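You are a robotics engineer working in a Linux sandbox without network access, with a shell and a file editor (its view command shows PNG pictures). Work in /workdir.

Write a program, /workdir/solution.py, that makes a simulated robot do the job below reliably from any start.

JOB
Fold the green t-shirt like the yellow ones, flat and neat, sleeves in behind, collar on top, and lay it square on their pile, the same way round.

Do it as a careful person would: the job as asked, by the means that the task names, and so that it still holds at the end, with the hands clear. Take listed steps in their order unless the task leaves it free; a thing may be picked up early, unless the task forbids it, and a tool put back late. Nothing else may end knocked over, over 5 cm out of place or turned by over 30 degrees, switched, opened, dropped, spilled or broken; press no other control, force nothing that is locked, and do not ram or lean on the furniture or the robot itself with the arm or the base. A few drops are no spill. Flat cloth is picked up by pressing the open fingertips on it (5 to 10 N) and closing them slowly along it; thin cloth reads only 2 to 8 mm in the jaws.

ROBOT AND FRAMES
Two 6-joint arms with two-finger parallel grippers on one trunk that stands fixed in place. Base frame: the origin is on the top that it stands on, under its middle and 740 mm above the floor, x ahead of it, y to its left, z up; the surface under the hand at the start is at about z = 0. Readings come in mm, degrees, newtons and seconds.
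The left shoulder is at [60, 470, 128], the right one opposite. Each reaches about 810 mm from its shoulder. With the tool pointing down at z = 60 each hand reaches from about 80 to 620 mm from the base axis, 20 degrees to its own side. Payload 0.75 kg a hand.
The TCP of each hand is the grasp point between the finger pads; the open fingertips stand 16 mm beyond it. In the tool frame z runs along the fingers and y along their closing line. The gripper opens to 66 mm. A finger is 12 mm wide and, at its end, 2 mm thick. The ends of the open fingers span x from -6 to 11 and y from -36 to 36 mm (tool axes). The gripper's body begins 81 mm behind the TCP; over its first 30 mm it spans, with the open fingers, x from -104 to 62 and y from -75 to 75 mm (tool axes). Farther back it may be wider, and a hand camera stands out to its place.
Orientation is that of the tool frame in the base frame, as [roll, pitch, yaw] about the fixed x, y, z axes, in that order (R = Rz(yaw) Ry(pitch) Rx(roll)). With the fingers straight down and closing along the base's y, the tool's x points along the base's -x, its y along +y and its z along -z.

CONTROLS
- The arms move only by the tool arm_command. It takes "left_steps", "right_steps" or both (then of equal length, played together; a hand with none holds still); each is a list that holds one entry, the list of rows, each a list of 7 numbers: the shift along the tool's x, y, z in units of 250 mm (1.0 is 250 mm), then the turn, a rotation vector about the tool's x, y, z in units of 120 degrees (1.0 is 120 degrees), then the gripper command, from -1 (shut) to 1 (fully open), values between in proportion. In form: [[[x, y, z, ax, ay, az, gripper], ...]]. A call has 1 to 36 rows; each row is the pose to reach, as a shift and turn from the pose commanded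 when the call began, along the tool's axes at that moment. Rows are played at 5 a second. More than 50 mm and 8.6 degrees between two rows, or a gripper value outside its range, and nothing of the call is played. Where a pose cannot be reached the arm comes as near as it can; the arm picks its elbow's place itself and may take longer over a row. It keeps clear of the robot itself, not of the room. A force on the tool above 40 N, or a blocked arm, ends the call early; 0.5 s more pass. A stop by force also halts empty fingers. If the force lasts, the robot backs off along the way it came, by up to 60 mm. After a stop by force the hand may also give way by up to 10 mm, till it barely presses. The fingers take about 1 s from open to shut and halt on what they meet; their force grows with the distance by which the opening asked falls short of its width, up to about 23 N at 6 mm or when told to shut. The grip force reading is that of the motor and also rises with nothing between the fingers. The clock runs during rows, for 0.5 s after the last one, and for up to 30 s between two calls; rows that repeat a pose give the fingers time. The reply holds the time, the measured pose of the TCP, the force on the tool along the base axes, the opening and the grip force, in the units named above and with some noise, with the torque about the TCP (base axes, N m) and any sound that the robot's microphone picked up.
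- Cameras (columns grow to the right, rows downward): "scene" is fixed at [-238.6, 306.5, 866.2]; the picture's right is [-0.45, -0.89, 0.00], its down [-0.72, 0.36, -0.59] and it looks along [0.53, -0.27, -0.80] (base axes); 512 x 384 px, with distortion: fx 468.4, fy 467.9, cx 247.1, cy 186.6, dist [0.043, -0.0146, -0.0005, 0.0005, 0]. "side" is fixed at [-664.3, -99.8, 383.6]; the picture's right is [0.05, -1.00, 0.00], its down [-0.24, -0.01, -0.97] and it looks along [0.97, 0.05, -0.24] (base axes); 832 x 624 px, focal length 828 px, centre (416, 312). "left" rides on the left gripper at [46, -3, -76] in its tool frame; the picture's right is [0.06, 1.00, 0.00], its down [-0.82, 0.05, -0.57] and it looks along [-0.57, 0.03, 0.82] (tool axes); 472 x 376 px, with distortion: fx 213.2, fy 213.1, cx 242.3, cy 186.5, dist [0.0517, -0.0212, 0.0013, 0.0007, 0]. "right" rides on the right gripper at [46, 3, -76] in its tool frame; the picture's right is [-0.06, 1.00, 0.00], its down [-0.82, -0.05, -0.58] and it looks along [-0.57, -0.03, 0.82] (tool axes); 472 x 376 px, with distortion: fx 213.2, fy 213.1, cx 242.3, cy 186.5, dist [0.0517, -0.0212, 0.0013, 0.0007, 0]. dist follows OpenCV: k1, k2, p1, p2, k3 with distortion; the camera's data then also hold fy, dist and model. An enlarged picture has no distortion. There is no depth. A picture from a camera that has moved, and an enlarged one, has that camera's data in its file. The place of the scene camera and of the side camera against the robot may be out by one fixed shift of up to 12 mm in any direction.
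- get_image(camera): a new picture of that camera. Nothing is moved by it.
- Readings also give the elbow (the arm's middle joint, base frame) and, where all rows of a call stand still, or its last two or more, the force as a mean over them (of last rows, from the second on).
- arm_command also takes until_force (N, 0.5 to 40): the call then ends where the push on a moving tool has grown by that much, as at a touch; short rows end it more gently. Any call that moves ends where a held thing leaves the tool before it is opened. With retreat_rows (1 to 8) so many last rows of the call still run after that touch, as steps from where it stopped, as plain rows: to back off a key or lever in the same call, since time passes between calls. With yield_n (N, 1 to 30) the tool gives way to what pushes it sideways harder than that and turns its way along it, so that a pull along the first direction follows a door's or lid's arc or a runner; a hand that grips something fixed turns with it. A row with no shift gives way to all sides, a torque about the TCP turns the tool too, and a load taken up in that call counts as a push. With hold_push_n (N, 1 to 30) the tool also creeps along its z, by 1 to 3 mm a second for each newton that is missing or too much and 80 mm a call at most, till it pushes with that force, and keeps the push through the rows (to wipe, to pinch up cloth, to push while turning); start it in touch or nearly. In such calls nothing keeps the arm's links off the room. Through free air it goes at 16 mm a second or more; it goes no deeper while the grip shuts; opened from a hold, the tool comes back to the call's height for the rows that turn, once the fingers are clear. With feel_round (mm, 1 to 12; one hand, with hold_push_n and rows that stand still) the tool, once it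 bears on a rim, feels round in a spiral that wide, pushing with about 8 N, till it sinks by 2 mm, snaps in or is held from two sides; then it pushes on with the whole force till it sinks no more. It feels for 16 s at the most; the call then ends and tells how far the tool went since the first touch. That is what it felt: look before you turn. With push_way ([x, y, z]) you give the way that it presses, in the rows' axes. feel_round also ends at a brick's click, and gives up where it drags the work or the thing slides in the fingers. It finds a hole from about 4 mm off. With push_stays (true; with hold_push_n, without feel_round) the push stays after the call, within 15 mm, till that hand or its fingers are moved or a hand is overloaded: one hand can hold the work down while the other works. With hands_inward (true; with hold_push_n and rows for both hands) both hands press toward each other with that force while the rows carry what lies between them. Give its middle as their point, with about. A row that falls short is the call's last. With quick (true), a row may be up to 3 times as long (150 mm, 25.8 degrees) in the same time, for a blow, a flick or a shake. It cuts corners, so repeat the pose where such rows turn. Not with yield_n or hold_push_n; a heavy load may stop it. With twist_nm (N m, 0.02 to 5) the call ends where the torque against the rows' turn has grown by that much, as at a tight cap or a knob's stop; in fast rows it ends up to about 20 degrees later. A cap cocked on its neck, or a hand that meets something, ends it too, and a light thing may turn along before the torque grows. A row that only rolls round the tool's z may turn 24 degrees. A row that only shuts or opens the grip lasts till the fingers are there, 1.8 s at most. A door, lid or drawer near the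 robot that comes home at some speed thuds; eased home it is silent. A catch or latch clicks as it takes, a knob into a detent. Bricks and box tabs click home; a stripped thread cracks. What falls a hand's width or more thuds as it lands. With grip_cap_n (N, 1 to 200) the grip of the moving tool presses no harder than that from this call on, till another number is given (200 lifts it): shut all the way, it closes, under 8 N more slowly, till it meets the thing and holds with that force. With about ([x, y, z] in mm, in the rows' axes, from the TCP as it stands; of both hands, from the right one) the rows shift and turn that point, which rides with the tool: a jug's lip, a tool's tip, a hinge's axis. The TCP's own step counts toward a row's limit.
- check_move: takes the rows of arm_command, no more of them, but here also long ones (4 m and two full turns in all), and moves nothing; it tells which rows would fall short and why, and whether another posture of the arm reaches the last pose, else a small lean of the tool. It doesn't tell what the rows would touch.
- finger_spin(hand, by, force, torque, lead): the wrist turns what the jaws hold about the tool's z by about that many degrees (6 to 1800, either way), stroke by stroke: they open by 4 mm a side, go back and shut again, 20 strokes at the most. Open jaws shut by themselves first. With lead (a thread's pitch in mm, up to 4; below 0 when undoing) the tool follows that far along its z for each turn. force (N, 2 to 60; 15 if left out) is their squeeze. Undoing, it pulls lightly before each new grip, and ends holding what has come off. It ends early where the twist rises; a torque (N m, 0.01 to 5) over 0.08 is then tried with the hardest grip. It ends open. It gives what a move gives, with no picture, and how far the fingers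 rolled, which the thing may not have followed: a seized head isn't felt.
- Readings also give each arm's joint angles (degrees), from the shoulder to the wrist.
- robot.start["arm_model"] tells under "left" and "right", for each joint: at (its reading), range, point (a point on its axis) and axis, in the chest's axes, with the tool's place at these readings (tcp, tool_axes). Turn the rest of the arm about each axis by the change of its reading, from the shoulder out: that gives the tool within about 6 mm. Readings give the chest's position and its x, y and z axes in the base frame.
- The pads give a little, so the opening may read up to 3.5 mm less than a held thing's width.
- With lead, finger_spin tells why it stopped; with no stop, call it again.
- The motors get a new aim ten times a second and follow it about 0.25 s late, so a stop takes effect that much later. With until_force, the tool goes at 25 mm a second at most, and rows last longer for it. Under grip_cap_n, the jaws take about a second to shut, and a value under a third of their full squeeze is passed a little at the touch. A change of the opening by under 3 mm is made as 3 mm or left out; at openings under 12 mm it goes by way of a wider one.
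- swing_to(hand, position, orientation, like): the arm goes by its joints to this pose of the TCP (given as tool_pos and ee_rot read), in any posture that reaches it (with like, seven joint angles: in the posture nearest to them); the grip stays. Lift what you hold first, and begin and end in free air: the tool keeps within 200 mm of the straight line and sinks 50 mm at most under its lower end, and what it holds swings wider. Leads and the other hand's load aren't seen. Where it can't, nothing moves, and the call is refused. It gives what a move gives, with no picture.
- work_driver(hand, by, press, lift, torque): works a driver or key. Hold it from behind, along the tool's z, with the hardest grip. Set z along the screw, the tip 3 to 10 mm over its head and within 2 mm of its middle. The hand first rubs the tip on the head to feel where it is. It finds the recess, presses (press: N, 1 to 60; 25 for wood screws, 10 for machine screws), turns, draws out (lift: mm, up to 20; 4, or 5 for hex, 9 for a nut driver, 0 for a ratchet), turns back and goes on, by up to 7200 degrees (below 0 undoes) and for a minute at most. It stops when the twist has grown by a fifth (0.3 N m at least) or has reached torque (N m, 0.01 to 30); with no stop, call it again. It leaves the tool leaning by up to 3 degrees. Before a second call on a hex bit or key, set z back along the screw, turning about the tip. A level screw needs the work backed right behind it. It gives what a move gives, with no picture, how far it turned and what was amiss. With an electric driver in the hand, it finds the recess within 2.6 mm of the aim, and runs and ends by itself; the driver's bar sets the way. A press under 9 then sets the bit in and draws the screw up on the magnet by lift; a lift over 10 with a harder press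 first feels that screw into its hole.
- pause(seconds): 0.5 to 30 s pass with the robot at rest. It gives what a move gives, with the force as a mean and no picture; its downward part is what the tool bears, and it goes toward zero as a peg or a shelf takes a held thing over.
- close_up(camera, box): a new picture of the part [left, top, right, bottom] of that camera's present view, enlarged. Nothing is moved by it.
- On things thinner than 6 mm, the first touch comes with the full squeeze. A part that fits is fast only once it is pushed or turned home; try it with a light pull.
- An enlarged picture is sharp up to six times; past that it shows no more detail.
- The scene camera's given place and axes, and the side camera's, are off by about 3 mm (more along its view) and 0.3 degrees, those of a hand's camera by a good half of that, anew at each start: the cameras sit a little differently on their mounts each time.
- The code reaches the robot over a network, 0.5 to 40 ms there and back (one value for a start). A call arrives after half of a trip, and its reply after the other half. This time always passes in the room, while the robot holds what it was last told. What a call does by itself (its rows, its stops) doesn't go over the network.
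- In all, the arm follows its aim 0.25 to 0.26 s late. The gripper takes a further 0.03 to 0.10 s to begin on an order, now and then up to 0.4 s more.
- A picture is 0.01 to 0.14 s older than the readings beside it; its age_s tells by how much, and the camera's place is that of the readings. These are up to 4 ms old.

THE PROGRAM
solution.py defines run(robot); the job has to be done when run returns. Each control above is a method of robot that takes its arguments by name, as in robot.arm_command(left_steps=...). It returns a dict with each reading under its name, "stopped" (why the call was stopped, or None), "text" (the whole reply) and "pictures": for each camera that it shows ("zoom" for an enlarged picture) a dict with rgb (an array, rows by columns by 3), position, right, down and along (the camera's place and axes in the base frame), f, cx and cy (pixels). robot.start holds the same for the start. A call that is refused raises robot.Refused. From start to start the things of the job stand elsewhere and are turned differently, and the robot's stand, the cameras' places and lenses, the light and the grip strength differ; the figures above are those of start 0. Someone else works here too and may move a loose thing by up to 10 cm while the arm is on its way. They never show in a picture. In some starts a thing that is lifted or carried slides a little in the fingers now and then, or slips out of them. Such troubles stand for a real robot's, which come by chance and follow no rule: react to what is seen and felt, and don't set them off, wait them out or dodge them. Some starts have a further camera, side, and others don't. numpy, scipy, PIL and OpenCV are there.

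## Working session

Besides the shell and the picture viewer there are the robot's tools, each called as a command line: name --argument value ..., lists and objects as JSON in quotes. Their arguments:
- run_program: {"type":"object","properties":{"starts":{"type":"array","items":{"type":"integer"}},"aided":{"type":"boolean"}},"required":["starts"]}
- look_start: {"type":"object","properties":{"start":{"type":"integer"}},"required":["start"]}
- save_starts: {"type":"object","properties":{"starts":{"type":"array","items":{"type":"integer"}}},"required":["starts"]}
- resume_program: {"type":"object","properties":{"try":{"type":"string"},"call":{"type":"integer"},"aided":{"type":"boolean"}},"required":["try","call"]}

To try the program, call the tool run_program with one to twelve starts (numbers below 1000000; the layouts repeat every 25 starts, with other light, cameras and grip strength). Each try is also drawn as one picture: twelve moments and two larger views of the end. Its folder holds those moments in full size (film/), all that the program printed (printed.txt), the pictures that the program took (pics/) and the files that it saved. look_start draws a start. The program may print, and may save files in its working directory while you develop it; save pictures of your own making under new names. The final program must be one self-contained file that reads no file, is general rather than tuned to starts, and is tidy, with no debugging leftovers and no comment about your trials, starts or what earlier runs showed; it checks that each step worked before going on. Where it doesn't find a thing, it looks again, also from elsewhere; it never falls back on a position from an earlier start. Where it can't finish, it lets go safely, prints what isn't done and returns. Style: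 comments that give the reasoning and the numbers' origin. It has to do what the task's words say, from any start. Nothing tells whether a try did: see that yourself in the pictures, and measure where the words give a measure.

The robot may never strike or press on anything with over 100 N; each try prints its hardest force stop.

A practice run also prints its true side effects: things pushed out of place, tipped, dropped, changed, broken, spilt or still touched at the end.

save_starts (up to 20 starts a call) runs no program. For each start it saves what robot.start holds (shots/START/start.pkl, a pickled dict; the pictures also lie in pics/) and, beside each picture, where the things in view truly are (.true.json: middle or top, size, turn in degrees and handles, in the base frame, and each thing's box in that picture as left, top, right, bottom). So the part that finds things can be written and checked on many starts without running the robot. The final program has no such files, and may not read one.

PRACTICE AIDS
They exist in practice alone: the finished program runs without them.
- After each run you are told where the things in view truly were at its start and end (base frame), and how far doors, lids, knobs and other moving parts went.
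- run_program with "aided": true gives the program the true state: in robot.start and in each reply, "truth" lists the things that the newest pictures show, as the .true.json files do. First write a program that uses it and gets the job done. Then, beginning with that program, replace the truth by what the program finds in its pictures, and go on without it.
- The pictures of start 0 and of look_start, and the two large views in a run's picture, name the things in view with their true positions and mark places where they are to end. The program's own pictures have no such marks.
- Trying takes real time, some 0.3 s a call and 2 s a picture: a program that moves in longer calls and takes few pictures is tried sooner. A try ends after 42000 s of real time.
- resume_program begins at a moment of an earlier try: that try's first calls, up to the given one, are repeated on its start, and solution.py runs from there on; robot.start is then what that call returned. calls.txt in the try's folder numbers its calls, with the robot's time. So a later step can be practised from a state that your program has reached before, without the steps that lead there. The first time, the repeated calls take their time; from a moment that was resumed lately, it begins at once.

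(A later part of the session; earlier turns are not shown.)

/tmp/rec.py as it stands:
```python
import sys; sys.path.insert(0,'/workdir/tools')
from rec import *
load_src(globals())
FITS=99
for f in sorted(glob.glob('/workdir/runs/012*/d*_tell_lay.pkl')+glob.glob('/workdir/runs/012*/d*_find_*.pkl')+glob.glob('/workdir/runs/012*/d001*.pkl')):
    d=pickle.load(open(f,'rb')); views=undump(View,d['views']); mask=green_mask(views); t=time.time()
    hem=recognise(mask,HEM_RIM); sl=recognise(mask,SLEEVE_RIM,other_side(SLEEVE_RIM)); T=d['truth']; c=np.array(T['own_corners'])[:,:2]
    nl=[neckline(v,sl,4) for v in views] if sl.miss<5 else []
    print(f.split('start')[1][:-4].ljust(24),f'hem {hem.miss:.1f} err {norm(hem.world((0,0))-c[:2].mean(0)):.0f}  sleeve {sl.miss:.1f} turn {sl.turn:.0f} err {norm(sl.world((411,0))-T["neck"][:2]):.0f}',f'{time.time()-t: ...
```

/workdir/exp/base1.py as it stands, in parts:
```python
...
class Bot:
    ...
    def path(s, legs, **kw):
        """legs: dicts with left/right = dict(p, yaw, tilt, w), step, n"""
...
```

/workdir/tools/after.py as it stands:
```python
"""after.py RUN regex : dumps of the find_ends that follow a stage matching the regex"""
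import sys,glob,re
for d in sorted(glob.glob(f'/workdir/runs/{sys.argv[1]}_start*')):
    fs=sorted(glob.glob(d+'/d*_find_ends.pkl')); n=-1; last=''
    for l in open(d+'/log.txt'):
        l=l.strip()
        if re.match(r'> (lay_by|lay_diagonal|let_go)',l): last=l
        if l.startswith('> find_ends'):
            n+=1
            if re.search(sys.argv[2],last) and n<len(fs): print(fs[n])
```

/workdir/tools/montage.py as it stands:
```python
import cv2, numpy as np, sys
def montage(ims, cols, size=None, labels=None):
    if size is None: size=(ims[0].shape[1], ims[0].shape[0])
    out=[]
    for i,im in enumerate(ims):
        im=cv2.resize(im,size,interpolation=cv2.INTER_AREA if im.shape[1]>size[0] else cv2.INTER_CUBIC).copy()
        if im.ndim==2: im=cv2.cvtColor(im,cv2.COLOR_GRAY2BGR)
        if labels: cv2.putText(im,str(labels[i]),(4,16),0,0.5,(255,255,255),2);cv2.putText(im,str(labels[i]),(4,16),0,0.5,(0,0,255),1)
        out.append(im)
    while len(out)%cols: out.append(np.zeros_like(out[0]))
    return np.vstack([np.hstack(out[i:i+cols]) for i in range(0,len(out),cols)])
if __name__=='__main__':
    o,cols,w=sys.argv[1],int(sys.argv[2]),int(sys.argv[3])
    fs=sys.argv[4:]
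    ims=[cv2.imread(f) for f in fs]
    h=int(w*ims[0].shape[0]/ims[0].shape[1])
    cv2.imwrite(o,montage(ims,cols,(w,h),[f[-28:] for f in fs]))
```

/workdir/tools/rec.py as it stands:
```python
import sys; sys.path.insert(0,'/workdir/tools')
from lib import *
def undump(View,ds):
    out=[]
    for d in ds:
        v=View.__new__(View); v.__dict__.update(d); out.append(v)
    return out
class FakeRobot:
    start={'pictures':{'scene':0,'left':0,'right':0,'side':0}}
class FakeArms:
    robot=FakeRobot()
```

View /workdir/view/t.jpg

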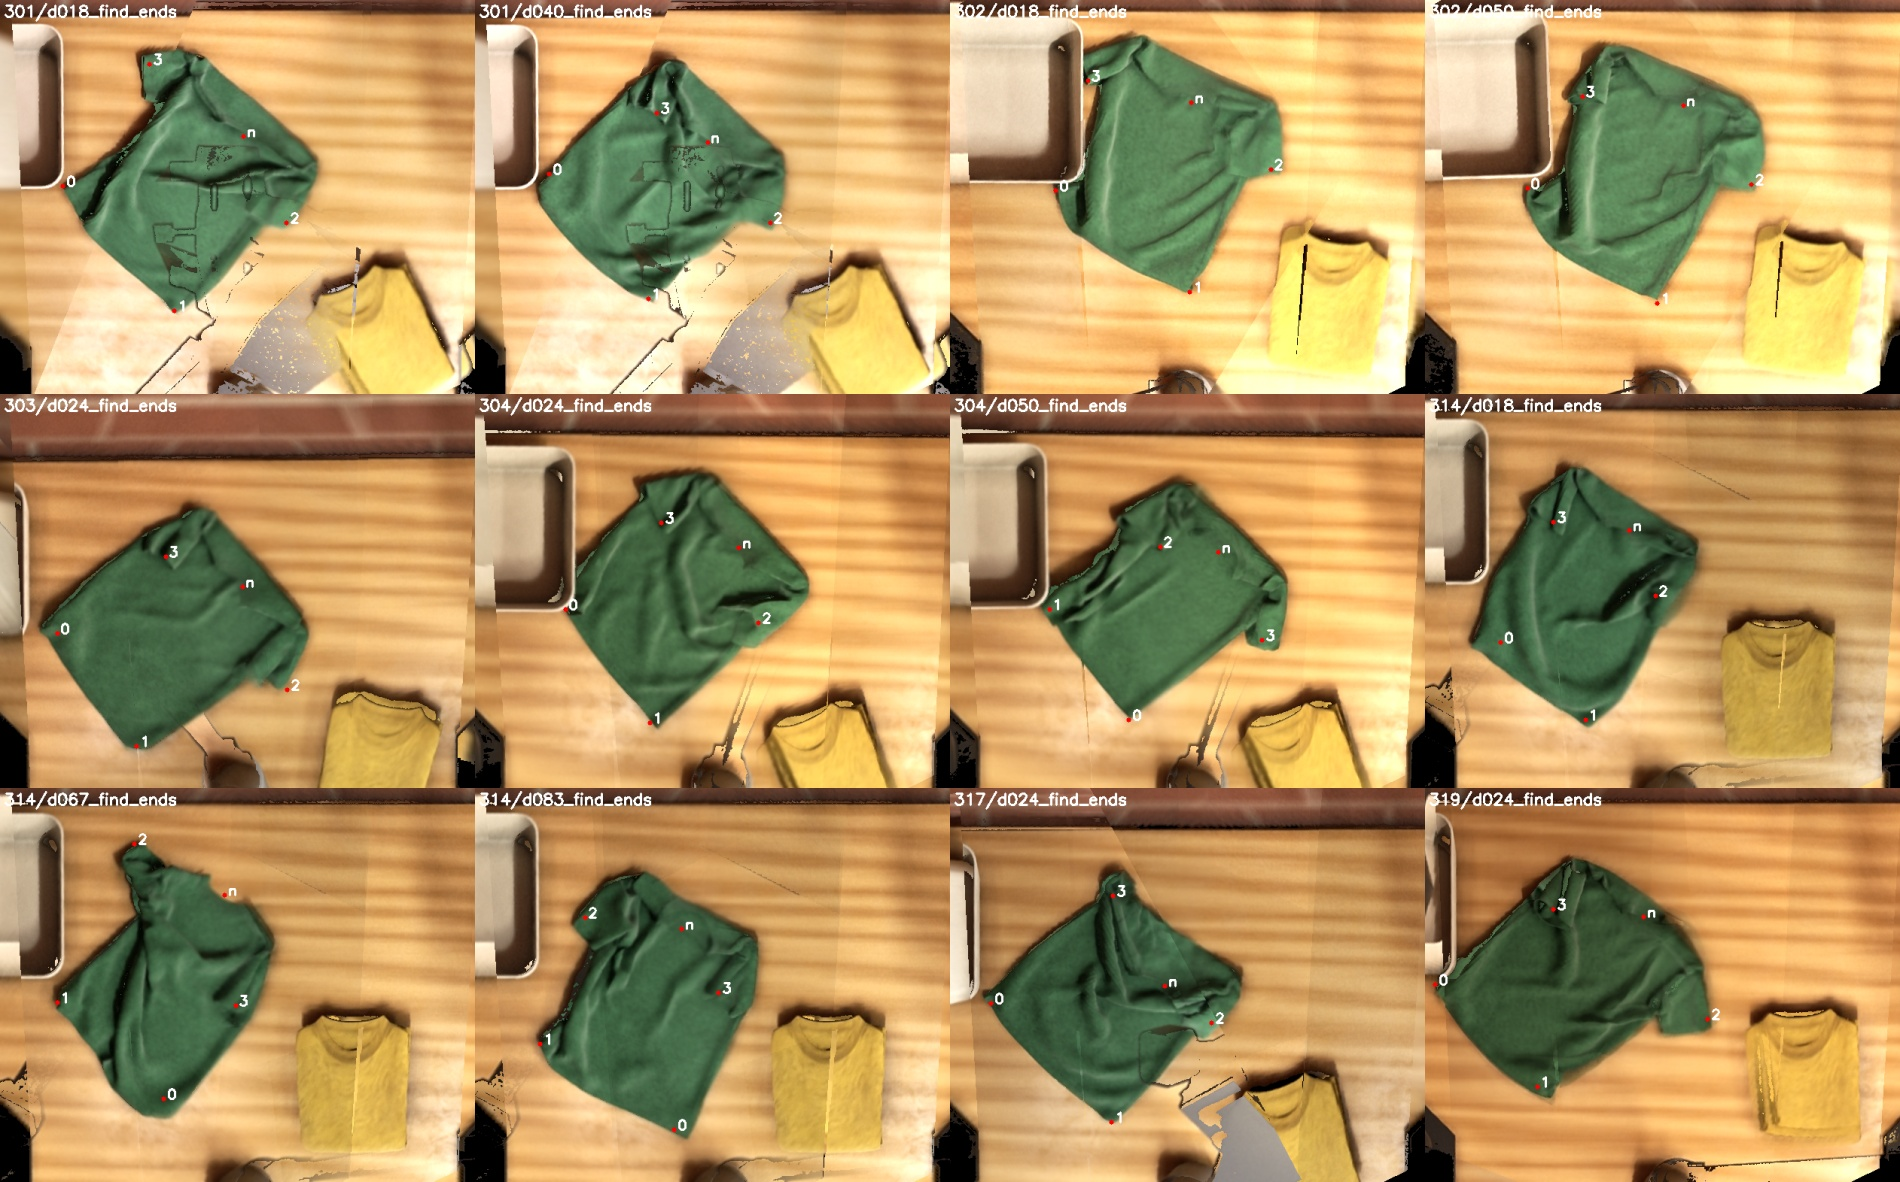

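```bash
cd /workdir; python3 tools/top.py view/t.jpg 4 $(python3 tools/after.py 013 'lay_by.*14\. ' | head -12) runs/013_start319/d069_find_ends.pkl runs/013_start319/d075_find_ends.pkl runs/013_start319/d062_find_ends.pkl; python3 tools/top.py view/t2.jpg 4 $(python3 tools/after.py 013 'lay_diag' | head -16); echo done
```

```text
done
```

View /workdir/view/t.jpg

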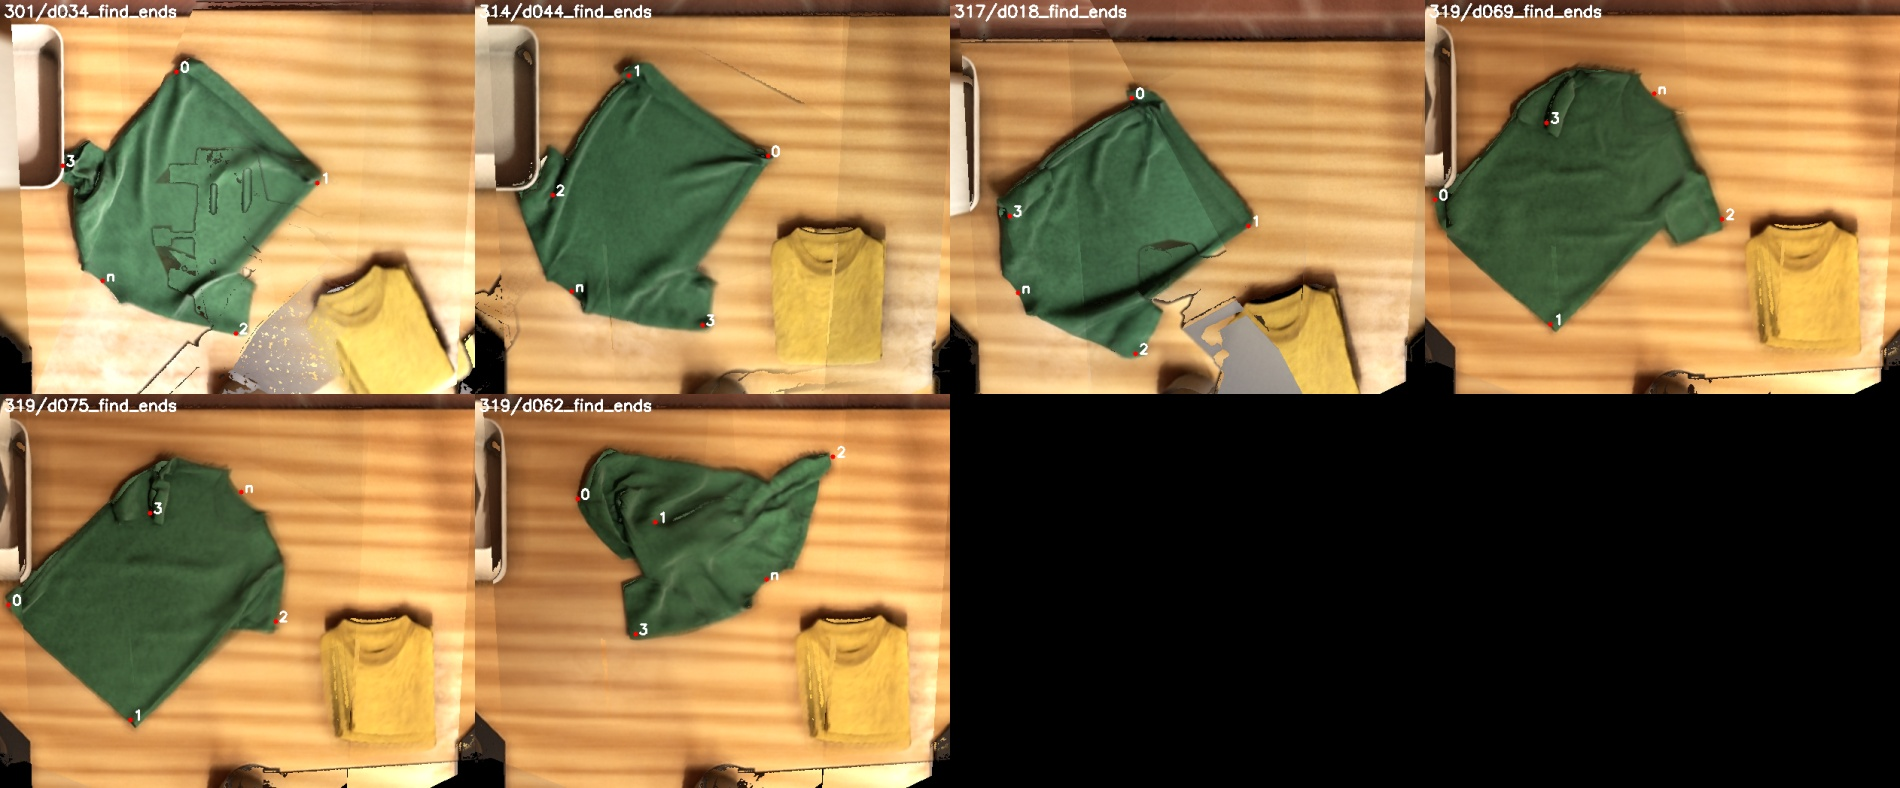

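View /workdir/view/t2.jpg

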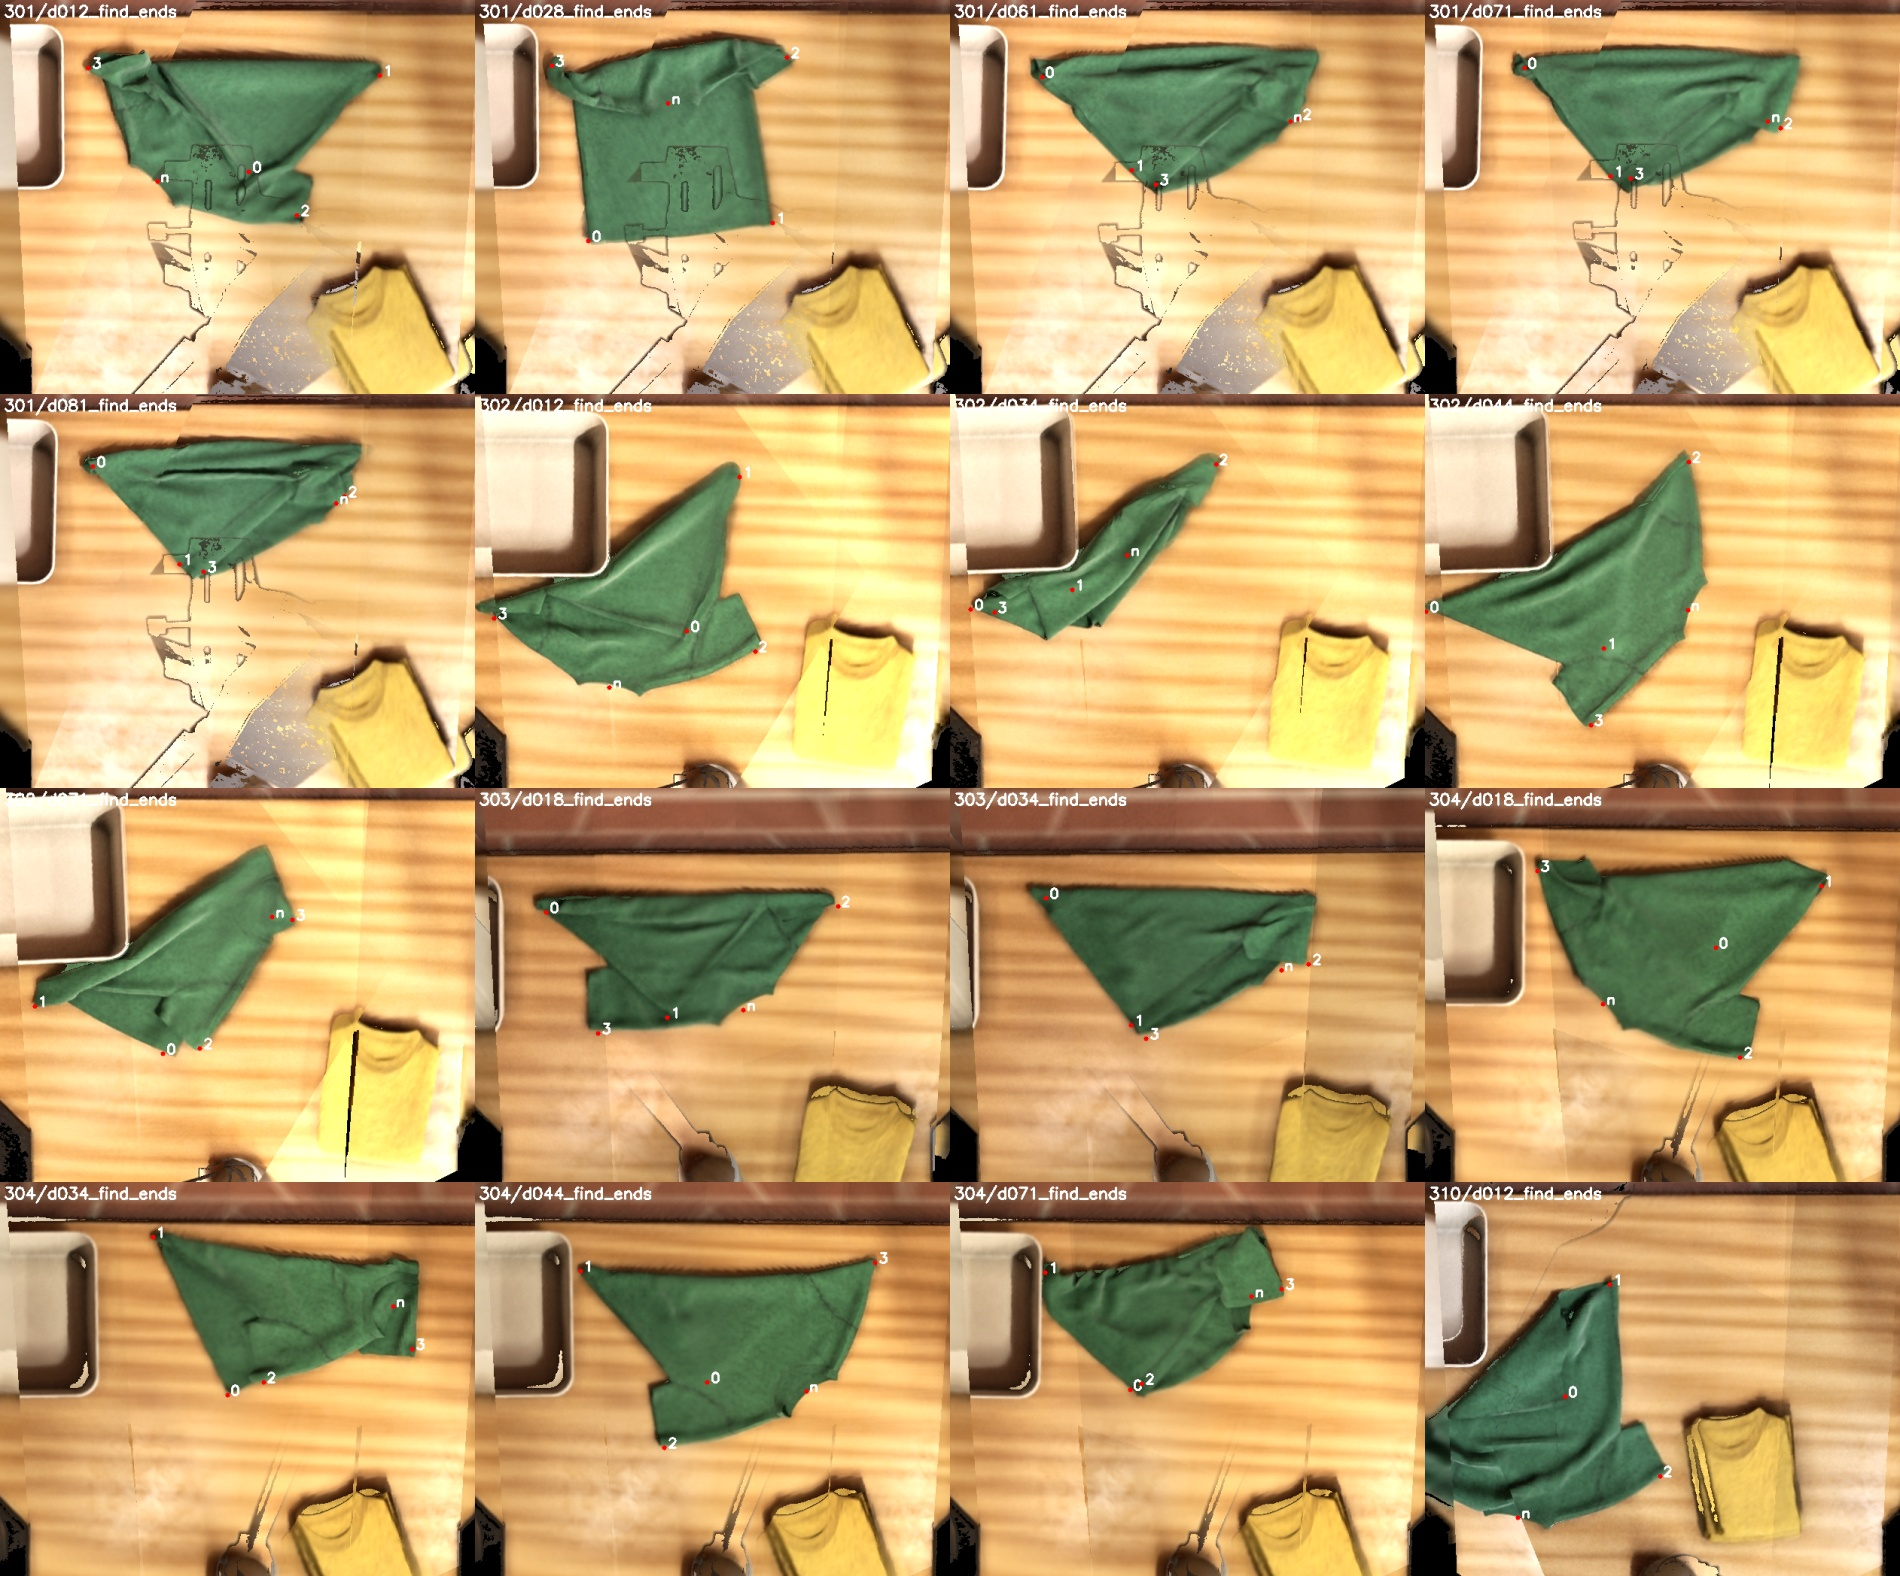

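```bash
cd /workdir; which gcc cc g++ clang tcc rustc go; python3 -c "import numba" 2>&1; python3 -c "import mujoco" 2>&1 | tail -1; ls runs/013_start317 runs/013_start301 runs/013_start314| grep '^s0' | tr '\n' ' '; cat tools/montage.py; python3 - <<'E'
import cv2,glob,sys
sys.path.insert(0,'tools')
from montage import montage
fs=[]
for s,ns in ((317,(13,15,16,17)),(301,(29,31,32,33)),(314,(39,41,42,43))):
    for n in ns: fs+=glob.glob(f'runs/013_start{s}/s{n:03d}*')
ims=[cv2.imread(f)[:,:832] for f in fs]
print(fs,[cv2.imread(f).shape for f in fs])
cv2.imwrite('view/t.jpg',montage(ims,4,(475,356)))
E
```

```text
Traceback (most recent call last):
  File "<string>", line 1, in <module>
    import numba
ModuleNotFoundError: No module named 'numba'
s003_nip.jpg s005_trail.jpg s006_trail.jpg s007_nip.jpg s009_carry.jpg s010_lay_diagonal.jpg s011_release.jpg s013_nip.jpg s015_carry.jpg s016_lay_by.jpg s017_release.jpg s019_nip.jpg s021_trail.jpg s022_trail.jpg s023_nip.jpg s025_carry.jpg s026_lay_diagonal.jpg s027_release.jpg s029_nip.jpg s031_carry.jpg s032_lay_by.jpg s033_release.jpg s035_nip.jpg s037_carry.jpg s038_lay_by.jpg s039_release.jpg s041_nip.jpg s043_trail.jpg s044_trail.jpg s045_nip.jpg s047_carry.jpg s048_lay_diagonal.jpg s049_release.jpg s050_release.jpg s052_nip.jpg s054_trail.jpg s055_trail.jpg s056_nip.jpg s058_carry.jpg s059_lay_diagonal.jpg s060_release.jpg s062_nip.jpg s064_trail.jpg s065_trail.jpg s066_nip.jpg s068_carry.jpg s069_lay_diagonal.jpg s070_release.jpg s072_nip.jpg s074_trail.jpg s075_trail.jpg s076_nip.jpg s078_carry.jpg s079_lay_diagonal.jpg s080_release.jpg s082_nip.jpg s084_trail.jpg s085_trail.jpg s087_end.jpg s003_nip.jpg s005_trail.jpg s006_trail.jpg s007_nip.jpg s009_carry.jpg s010_lay_diagonal.jpg s011_release.jpg s013_nip.jpg s015_carry.jpg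 s016_lay_by.jpg s017_release.jpg s019_nip.jpg s021_trail.jpg s022_trail.jpg s023_nip.jpg s025_carry.jpg s026_lay_diagonal.jpg s027_release.jpg s029_nip.jpg s031_trail.jpg s032_trail.jpg s033_nip.jpg s035_carry.jpg s036_lay_diagonal.jpg s037_release.jpg s039_nip.jpg s041_carry.jpg s042_lay_by.jpg s043_release.jpg s045_nip.jpg s047_carry.jpg s048_lay_by.jpg s049_release.jpg s050_release.jpg s052_nip.jpg s054_trail.jpg s055_trail.jpg s056_nip.jpg s058_carry.jpg s059_lay_diagonal.jpg s060_release.jpg s062_nip.jpg s064_carry.jpg s065_lay_by.jpg s066_release.jpg s068_nip.jpg s070_trail.jpg s071_trail.jpg s072_nip.jpg s074_carry.jpg s075_lay_diagonal.jpg s076_release.jpg s078_nip.jpg s080_carry.jpg s081_lay_by.jpg s082_release.jpg s084_nip.jpg s086_trail.jpg s087_trail.jpg s088_nip.jpg s090_carry.jpg s091_lay_diagonal.jpg s092_end.jpg s003_nip.jpg s005_trail.jpg s006_trail.jpg s007_nip.jpg s009_carry.jpg s010_lay_diagonal.jpg s011_release.jpg s013_nip.jpg s015_carry.jpg s016_lay_by.jpg s017_release.jpg s019_nip.jpg s021_carry.jpg s022_lay_by.jpg s023_release.jpg s026_release.jpg s029_release.jpg s032_release.jpg s033_end.jpg import cv2, numpy as np, sys
def montage(ims, cols, size=None, labels=None):
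    if size is None: size=(ims[0].shape[1], ims[0].shape[0])
    out=[]
    for i,im in enumerate(ims):
        im=cv2.resize(im,size,interpolation=cv2.INTER_AREA if im.shape[1]>size[0] else cv2.INTER_CUBIC).copy()
        if im.ndim==2: im=cv2.cvtColor(im,cv2.COLOR_GRAY2BGR)
        if labels: cv2.putText(im,str(labels[i]),(4,16),0,0.5,(255,255,255),2);cv2.putText(im,str(labels[i]),(4,16),0,0.5,(0,0,255),1)
        out.append(im)
    while len(out)%cols: out.append(np.zeros_like(out[0]))
    return np.vstack([np.hstack(out[i:i+cols]) for i in range(0,len(out),cols)])
if __name__=='__main__':
    o,cols,w=sys.argv[1],int(sys.argv[2]),int(sys.argv[3])
    fs=sys.argv[4:]
    ims=[cv2.imread(f) for f in fs]
    h=int(w*ims[0].shape[0]/ims[0].shape[1])
    cv2.imwrite(o,montage(ims,cols,(w,h),[f[-28:] for f in fs]))
['runs/013_start317/s013_nip.jpg', 'runs/013_start317/s015_carry.jpg', 'runs/013_start317/s016_lay_by.jpg', 'runs/013_start317/s017_release.jpg', 'runs/013_start301/s029_nip.jpg', 'runs/013_start301/s031_carry.jpg', 'runs/013_start301/s032_lay_by.jpg', 'runs/013_start301/s033_release.jpg', 'runs/013_start314/s039_nip.jpg', 'runs/013_start314/s041_carry.jpg', 'runs/013_start314/s042_lay_by.jpg', 'runs/013_start314/s043_release.jpg'] [(624, 1664, 3), (624, 1664, 3), (624, 1664, 3), (624, 1664, 3), (624, 1664, 3), (624, 1664, 3), (624, 1664, 3), (624, 1664, 3), (624, 1664, 3), (624, 1664, 3), (624, 1664, 3), (624, 1664, 3)]which: no gcc in (/usr/local/sbin:/usr/local/bin:/usr/sbin:/usr/bin:/sbin:/bin)
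which: no cc in (/usr/local/sbin:/usr/local/bin:/usr/sbin:/usr/bin:/sbin:/bin)
which: no g++ in (/usr/local/sbin:/usr/local/bin:/usr/sbin:/usr/bin:/sbin:/bin)
which: no clang in (/usr/local/sbin:/usr/local/bin:/usr/sbin:/usr/bin:/sbin:/bin)
which: no tcc in (/usr/local/sbin:/usr/local/bin:/usr/sbin:/usr/bin:/sbin:/bin)
which: no rustc in (/usr/local/sbin:/usr/local/bin:/usr/sbin:/usr/bin:/sbin:/bin)
which: no go in (/usr/local/sbin:/usr/local/bin:/usr/sbin:/usr/bin:/sbin:/bin)
```

View /workdir/view/t.jpg

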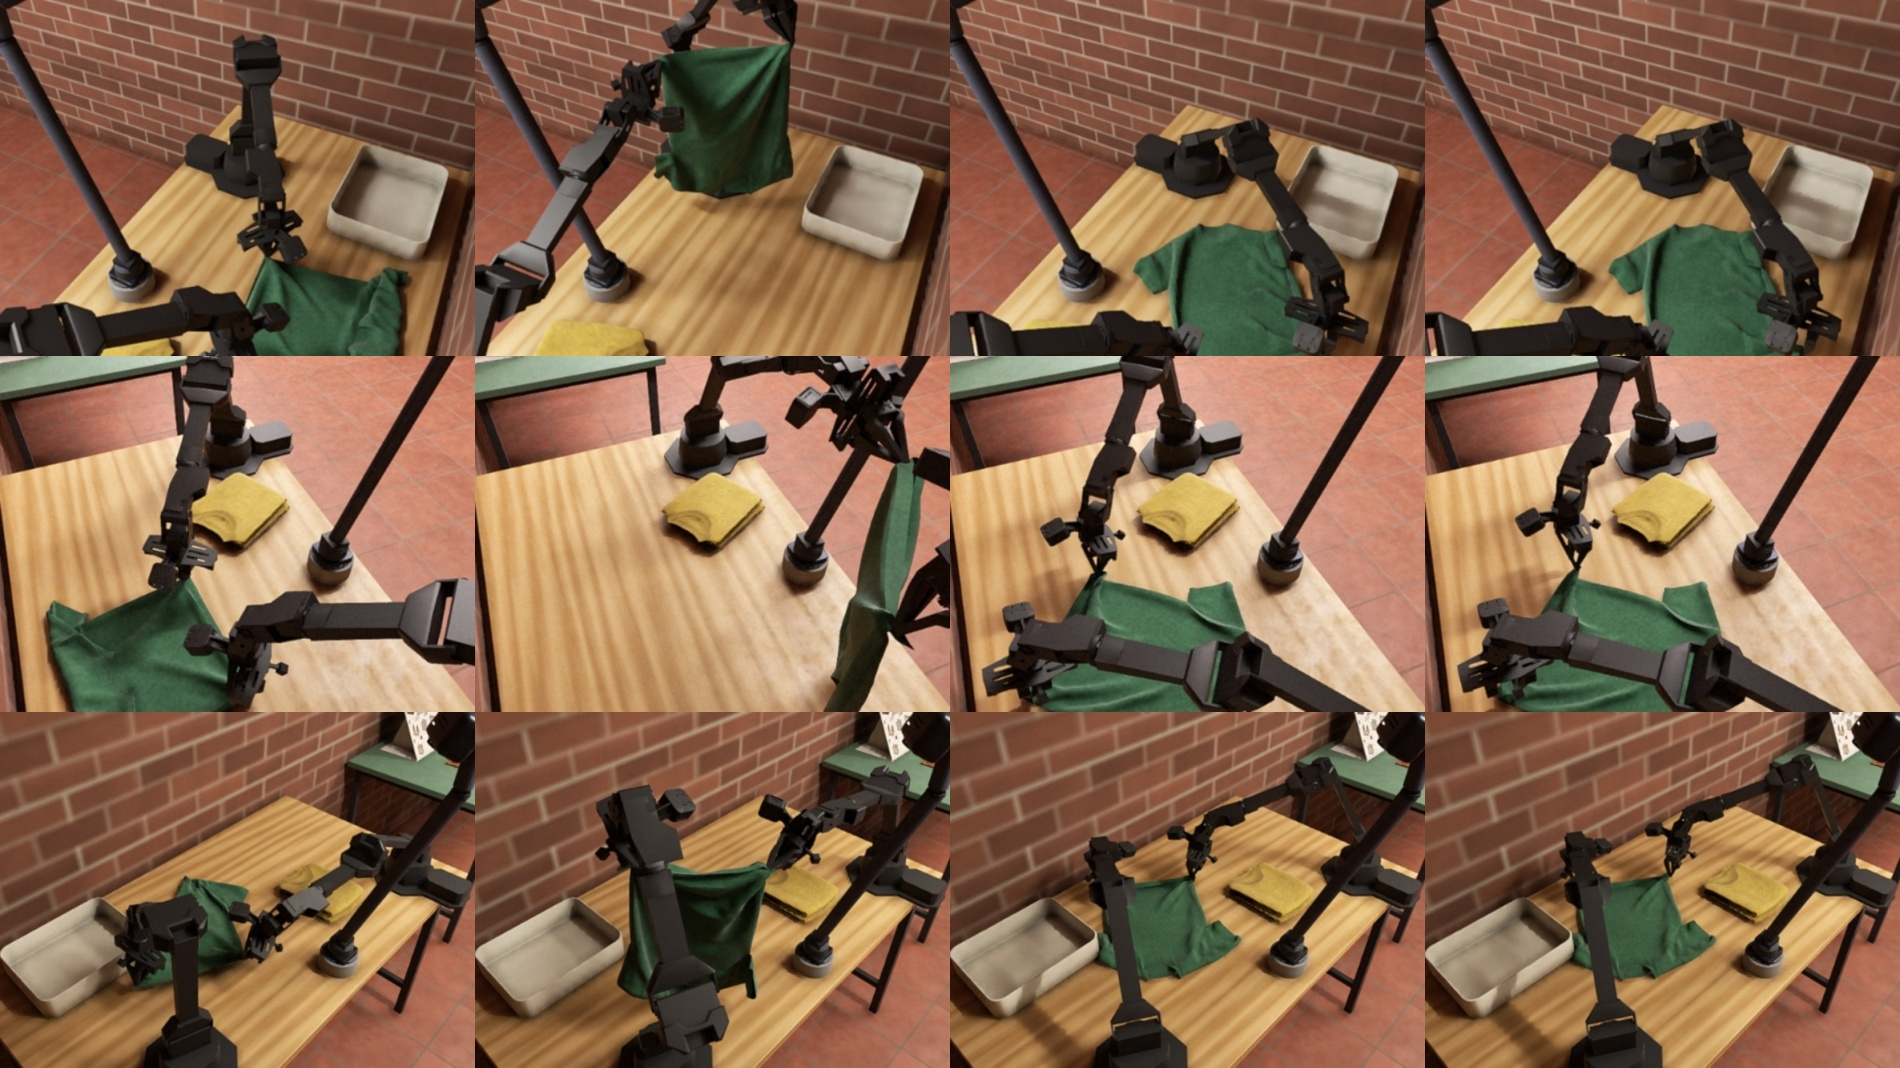

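```bash
cd /workdir; python3 - <<'E'
import cv2,glob,sys,numpy as np
sys.path.insert(0,'tools')
from montage import montage
fs=[glob.glob(f'runs/013_start{s}/s{n:03d}*')[0] for s,n in ((317,9),(317,15),(301,31),(314,41),(319,65),(319,72))]
ims=[cv2.imread(f) for f in fs]
out=[]
for im in ims:
    for half in (im[:,:832],im[:,832:]):
        g=(half[...,1].astype(int)>half[...,2]+12)&(half[...,1].astype(int)>half[...,0]+8)
        g=cv2.morphologyEx(np.uint8(g),cv2.MORPH_OPEN,np.ones((5,5)))
        n,l,st,c=cv2.connectedComponentsWithStats(g)
        if n<2: out.append(half); continue
        k=1+st[1:,4].argmax(); x,y=c[k]; x=int(np.clip(x,220,832-220)); y=int(np.clip(y,220,624-220))
        out.append(np.uint8(np.clip(half[y-220:y+220,x-220:x+220]*1.5,0,255)))
cv2.imwrite('view/t.jpg',montage(out,4,(475,475)))
E
```

```text
(no output)
```

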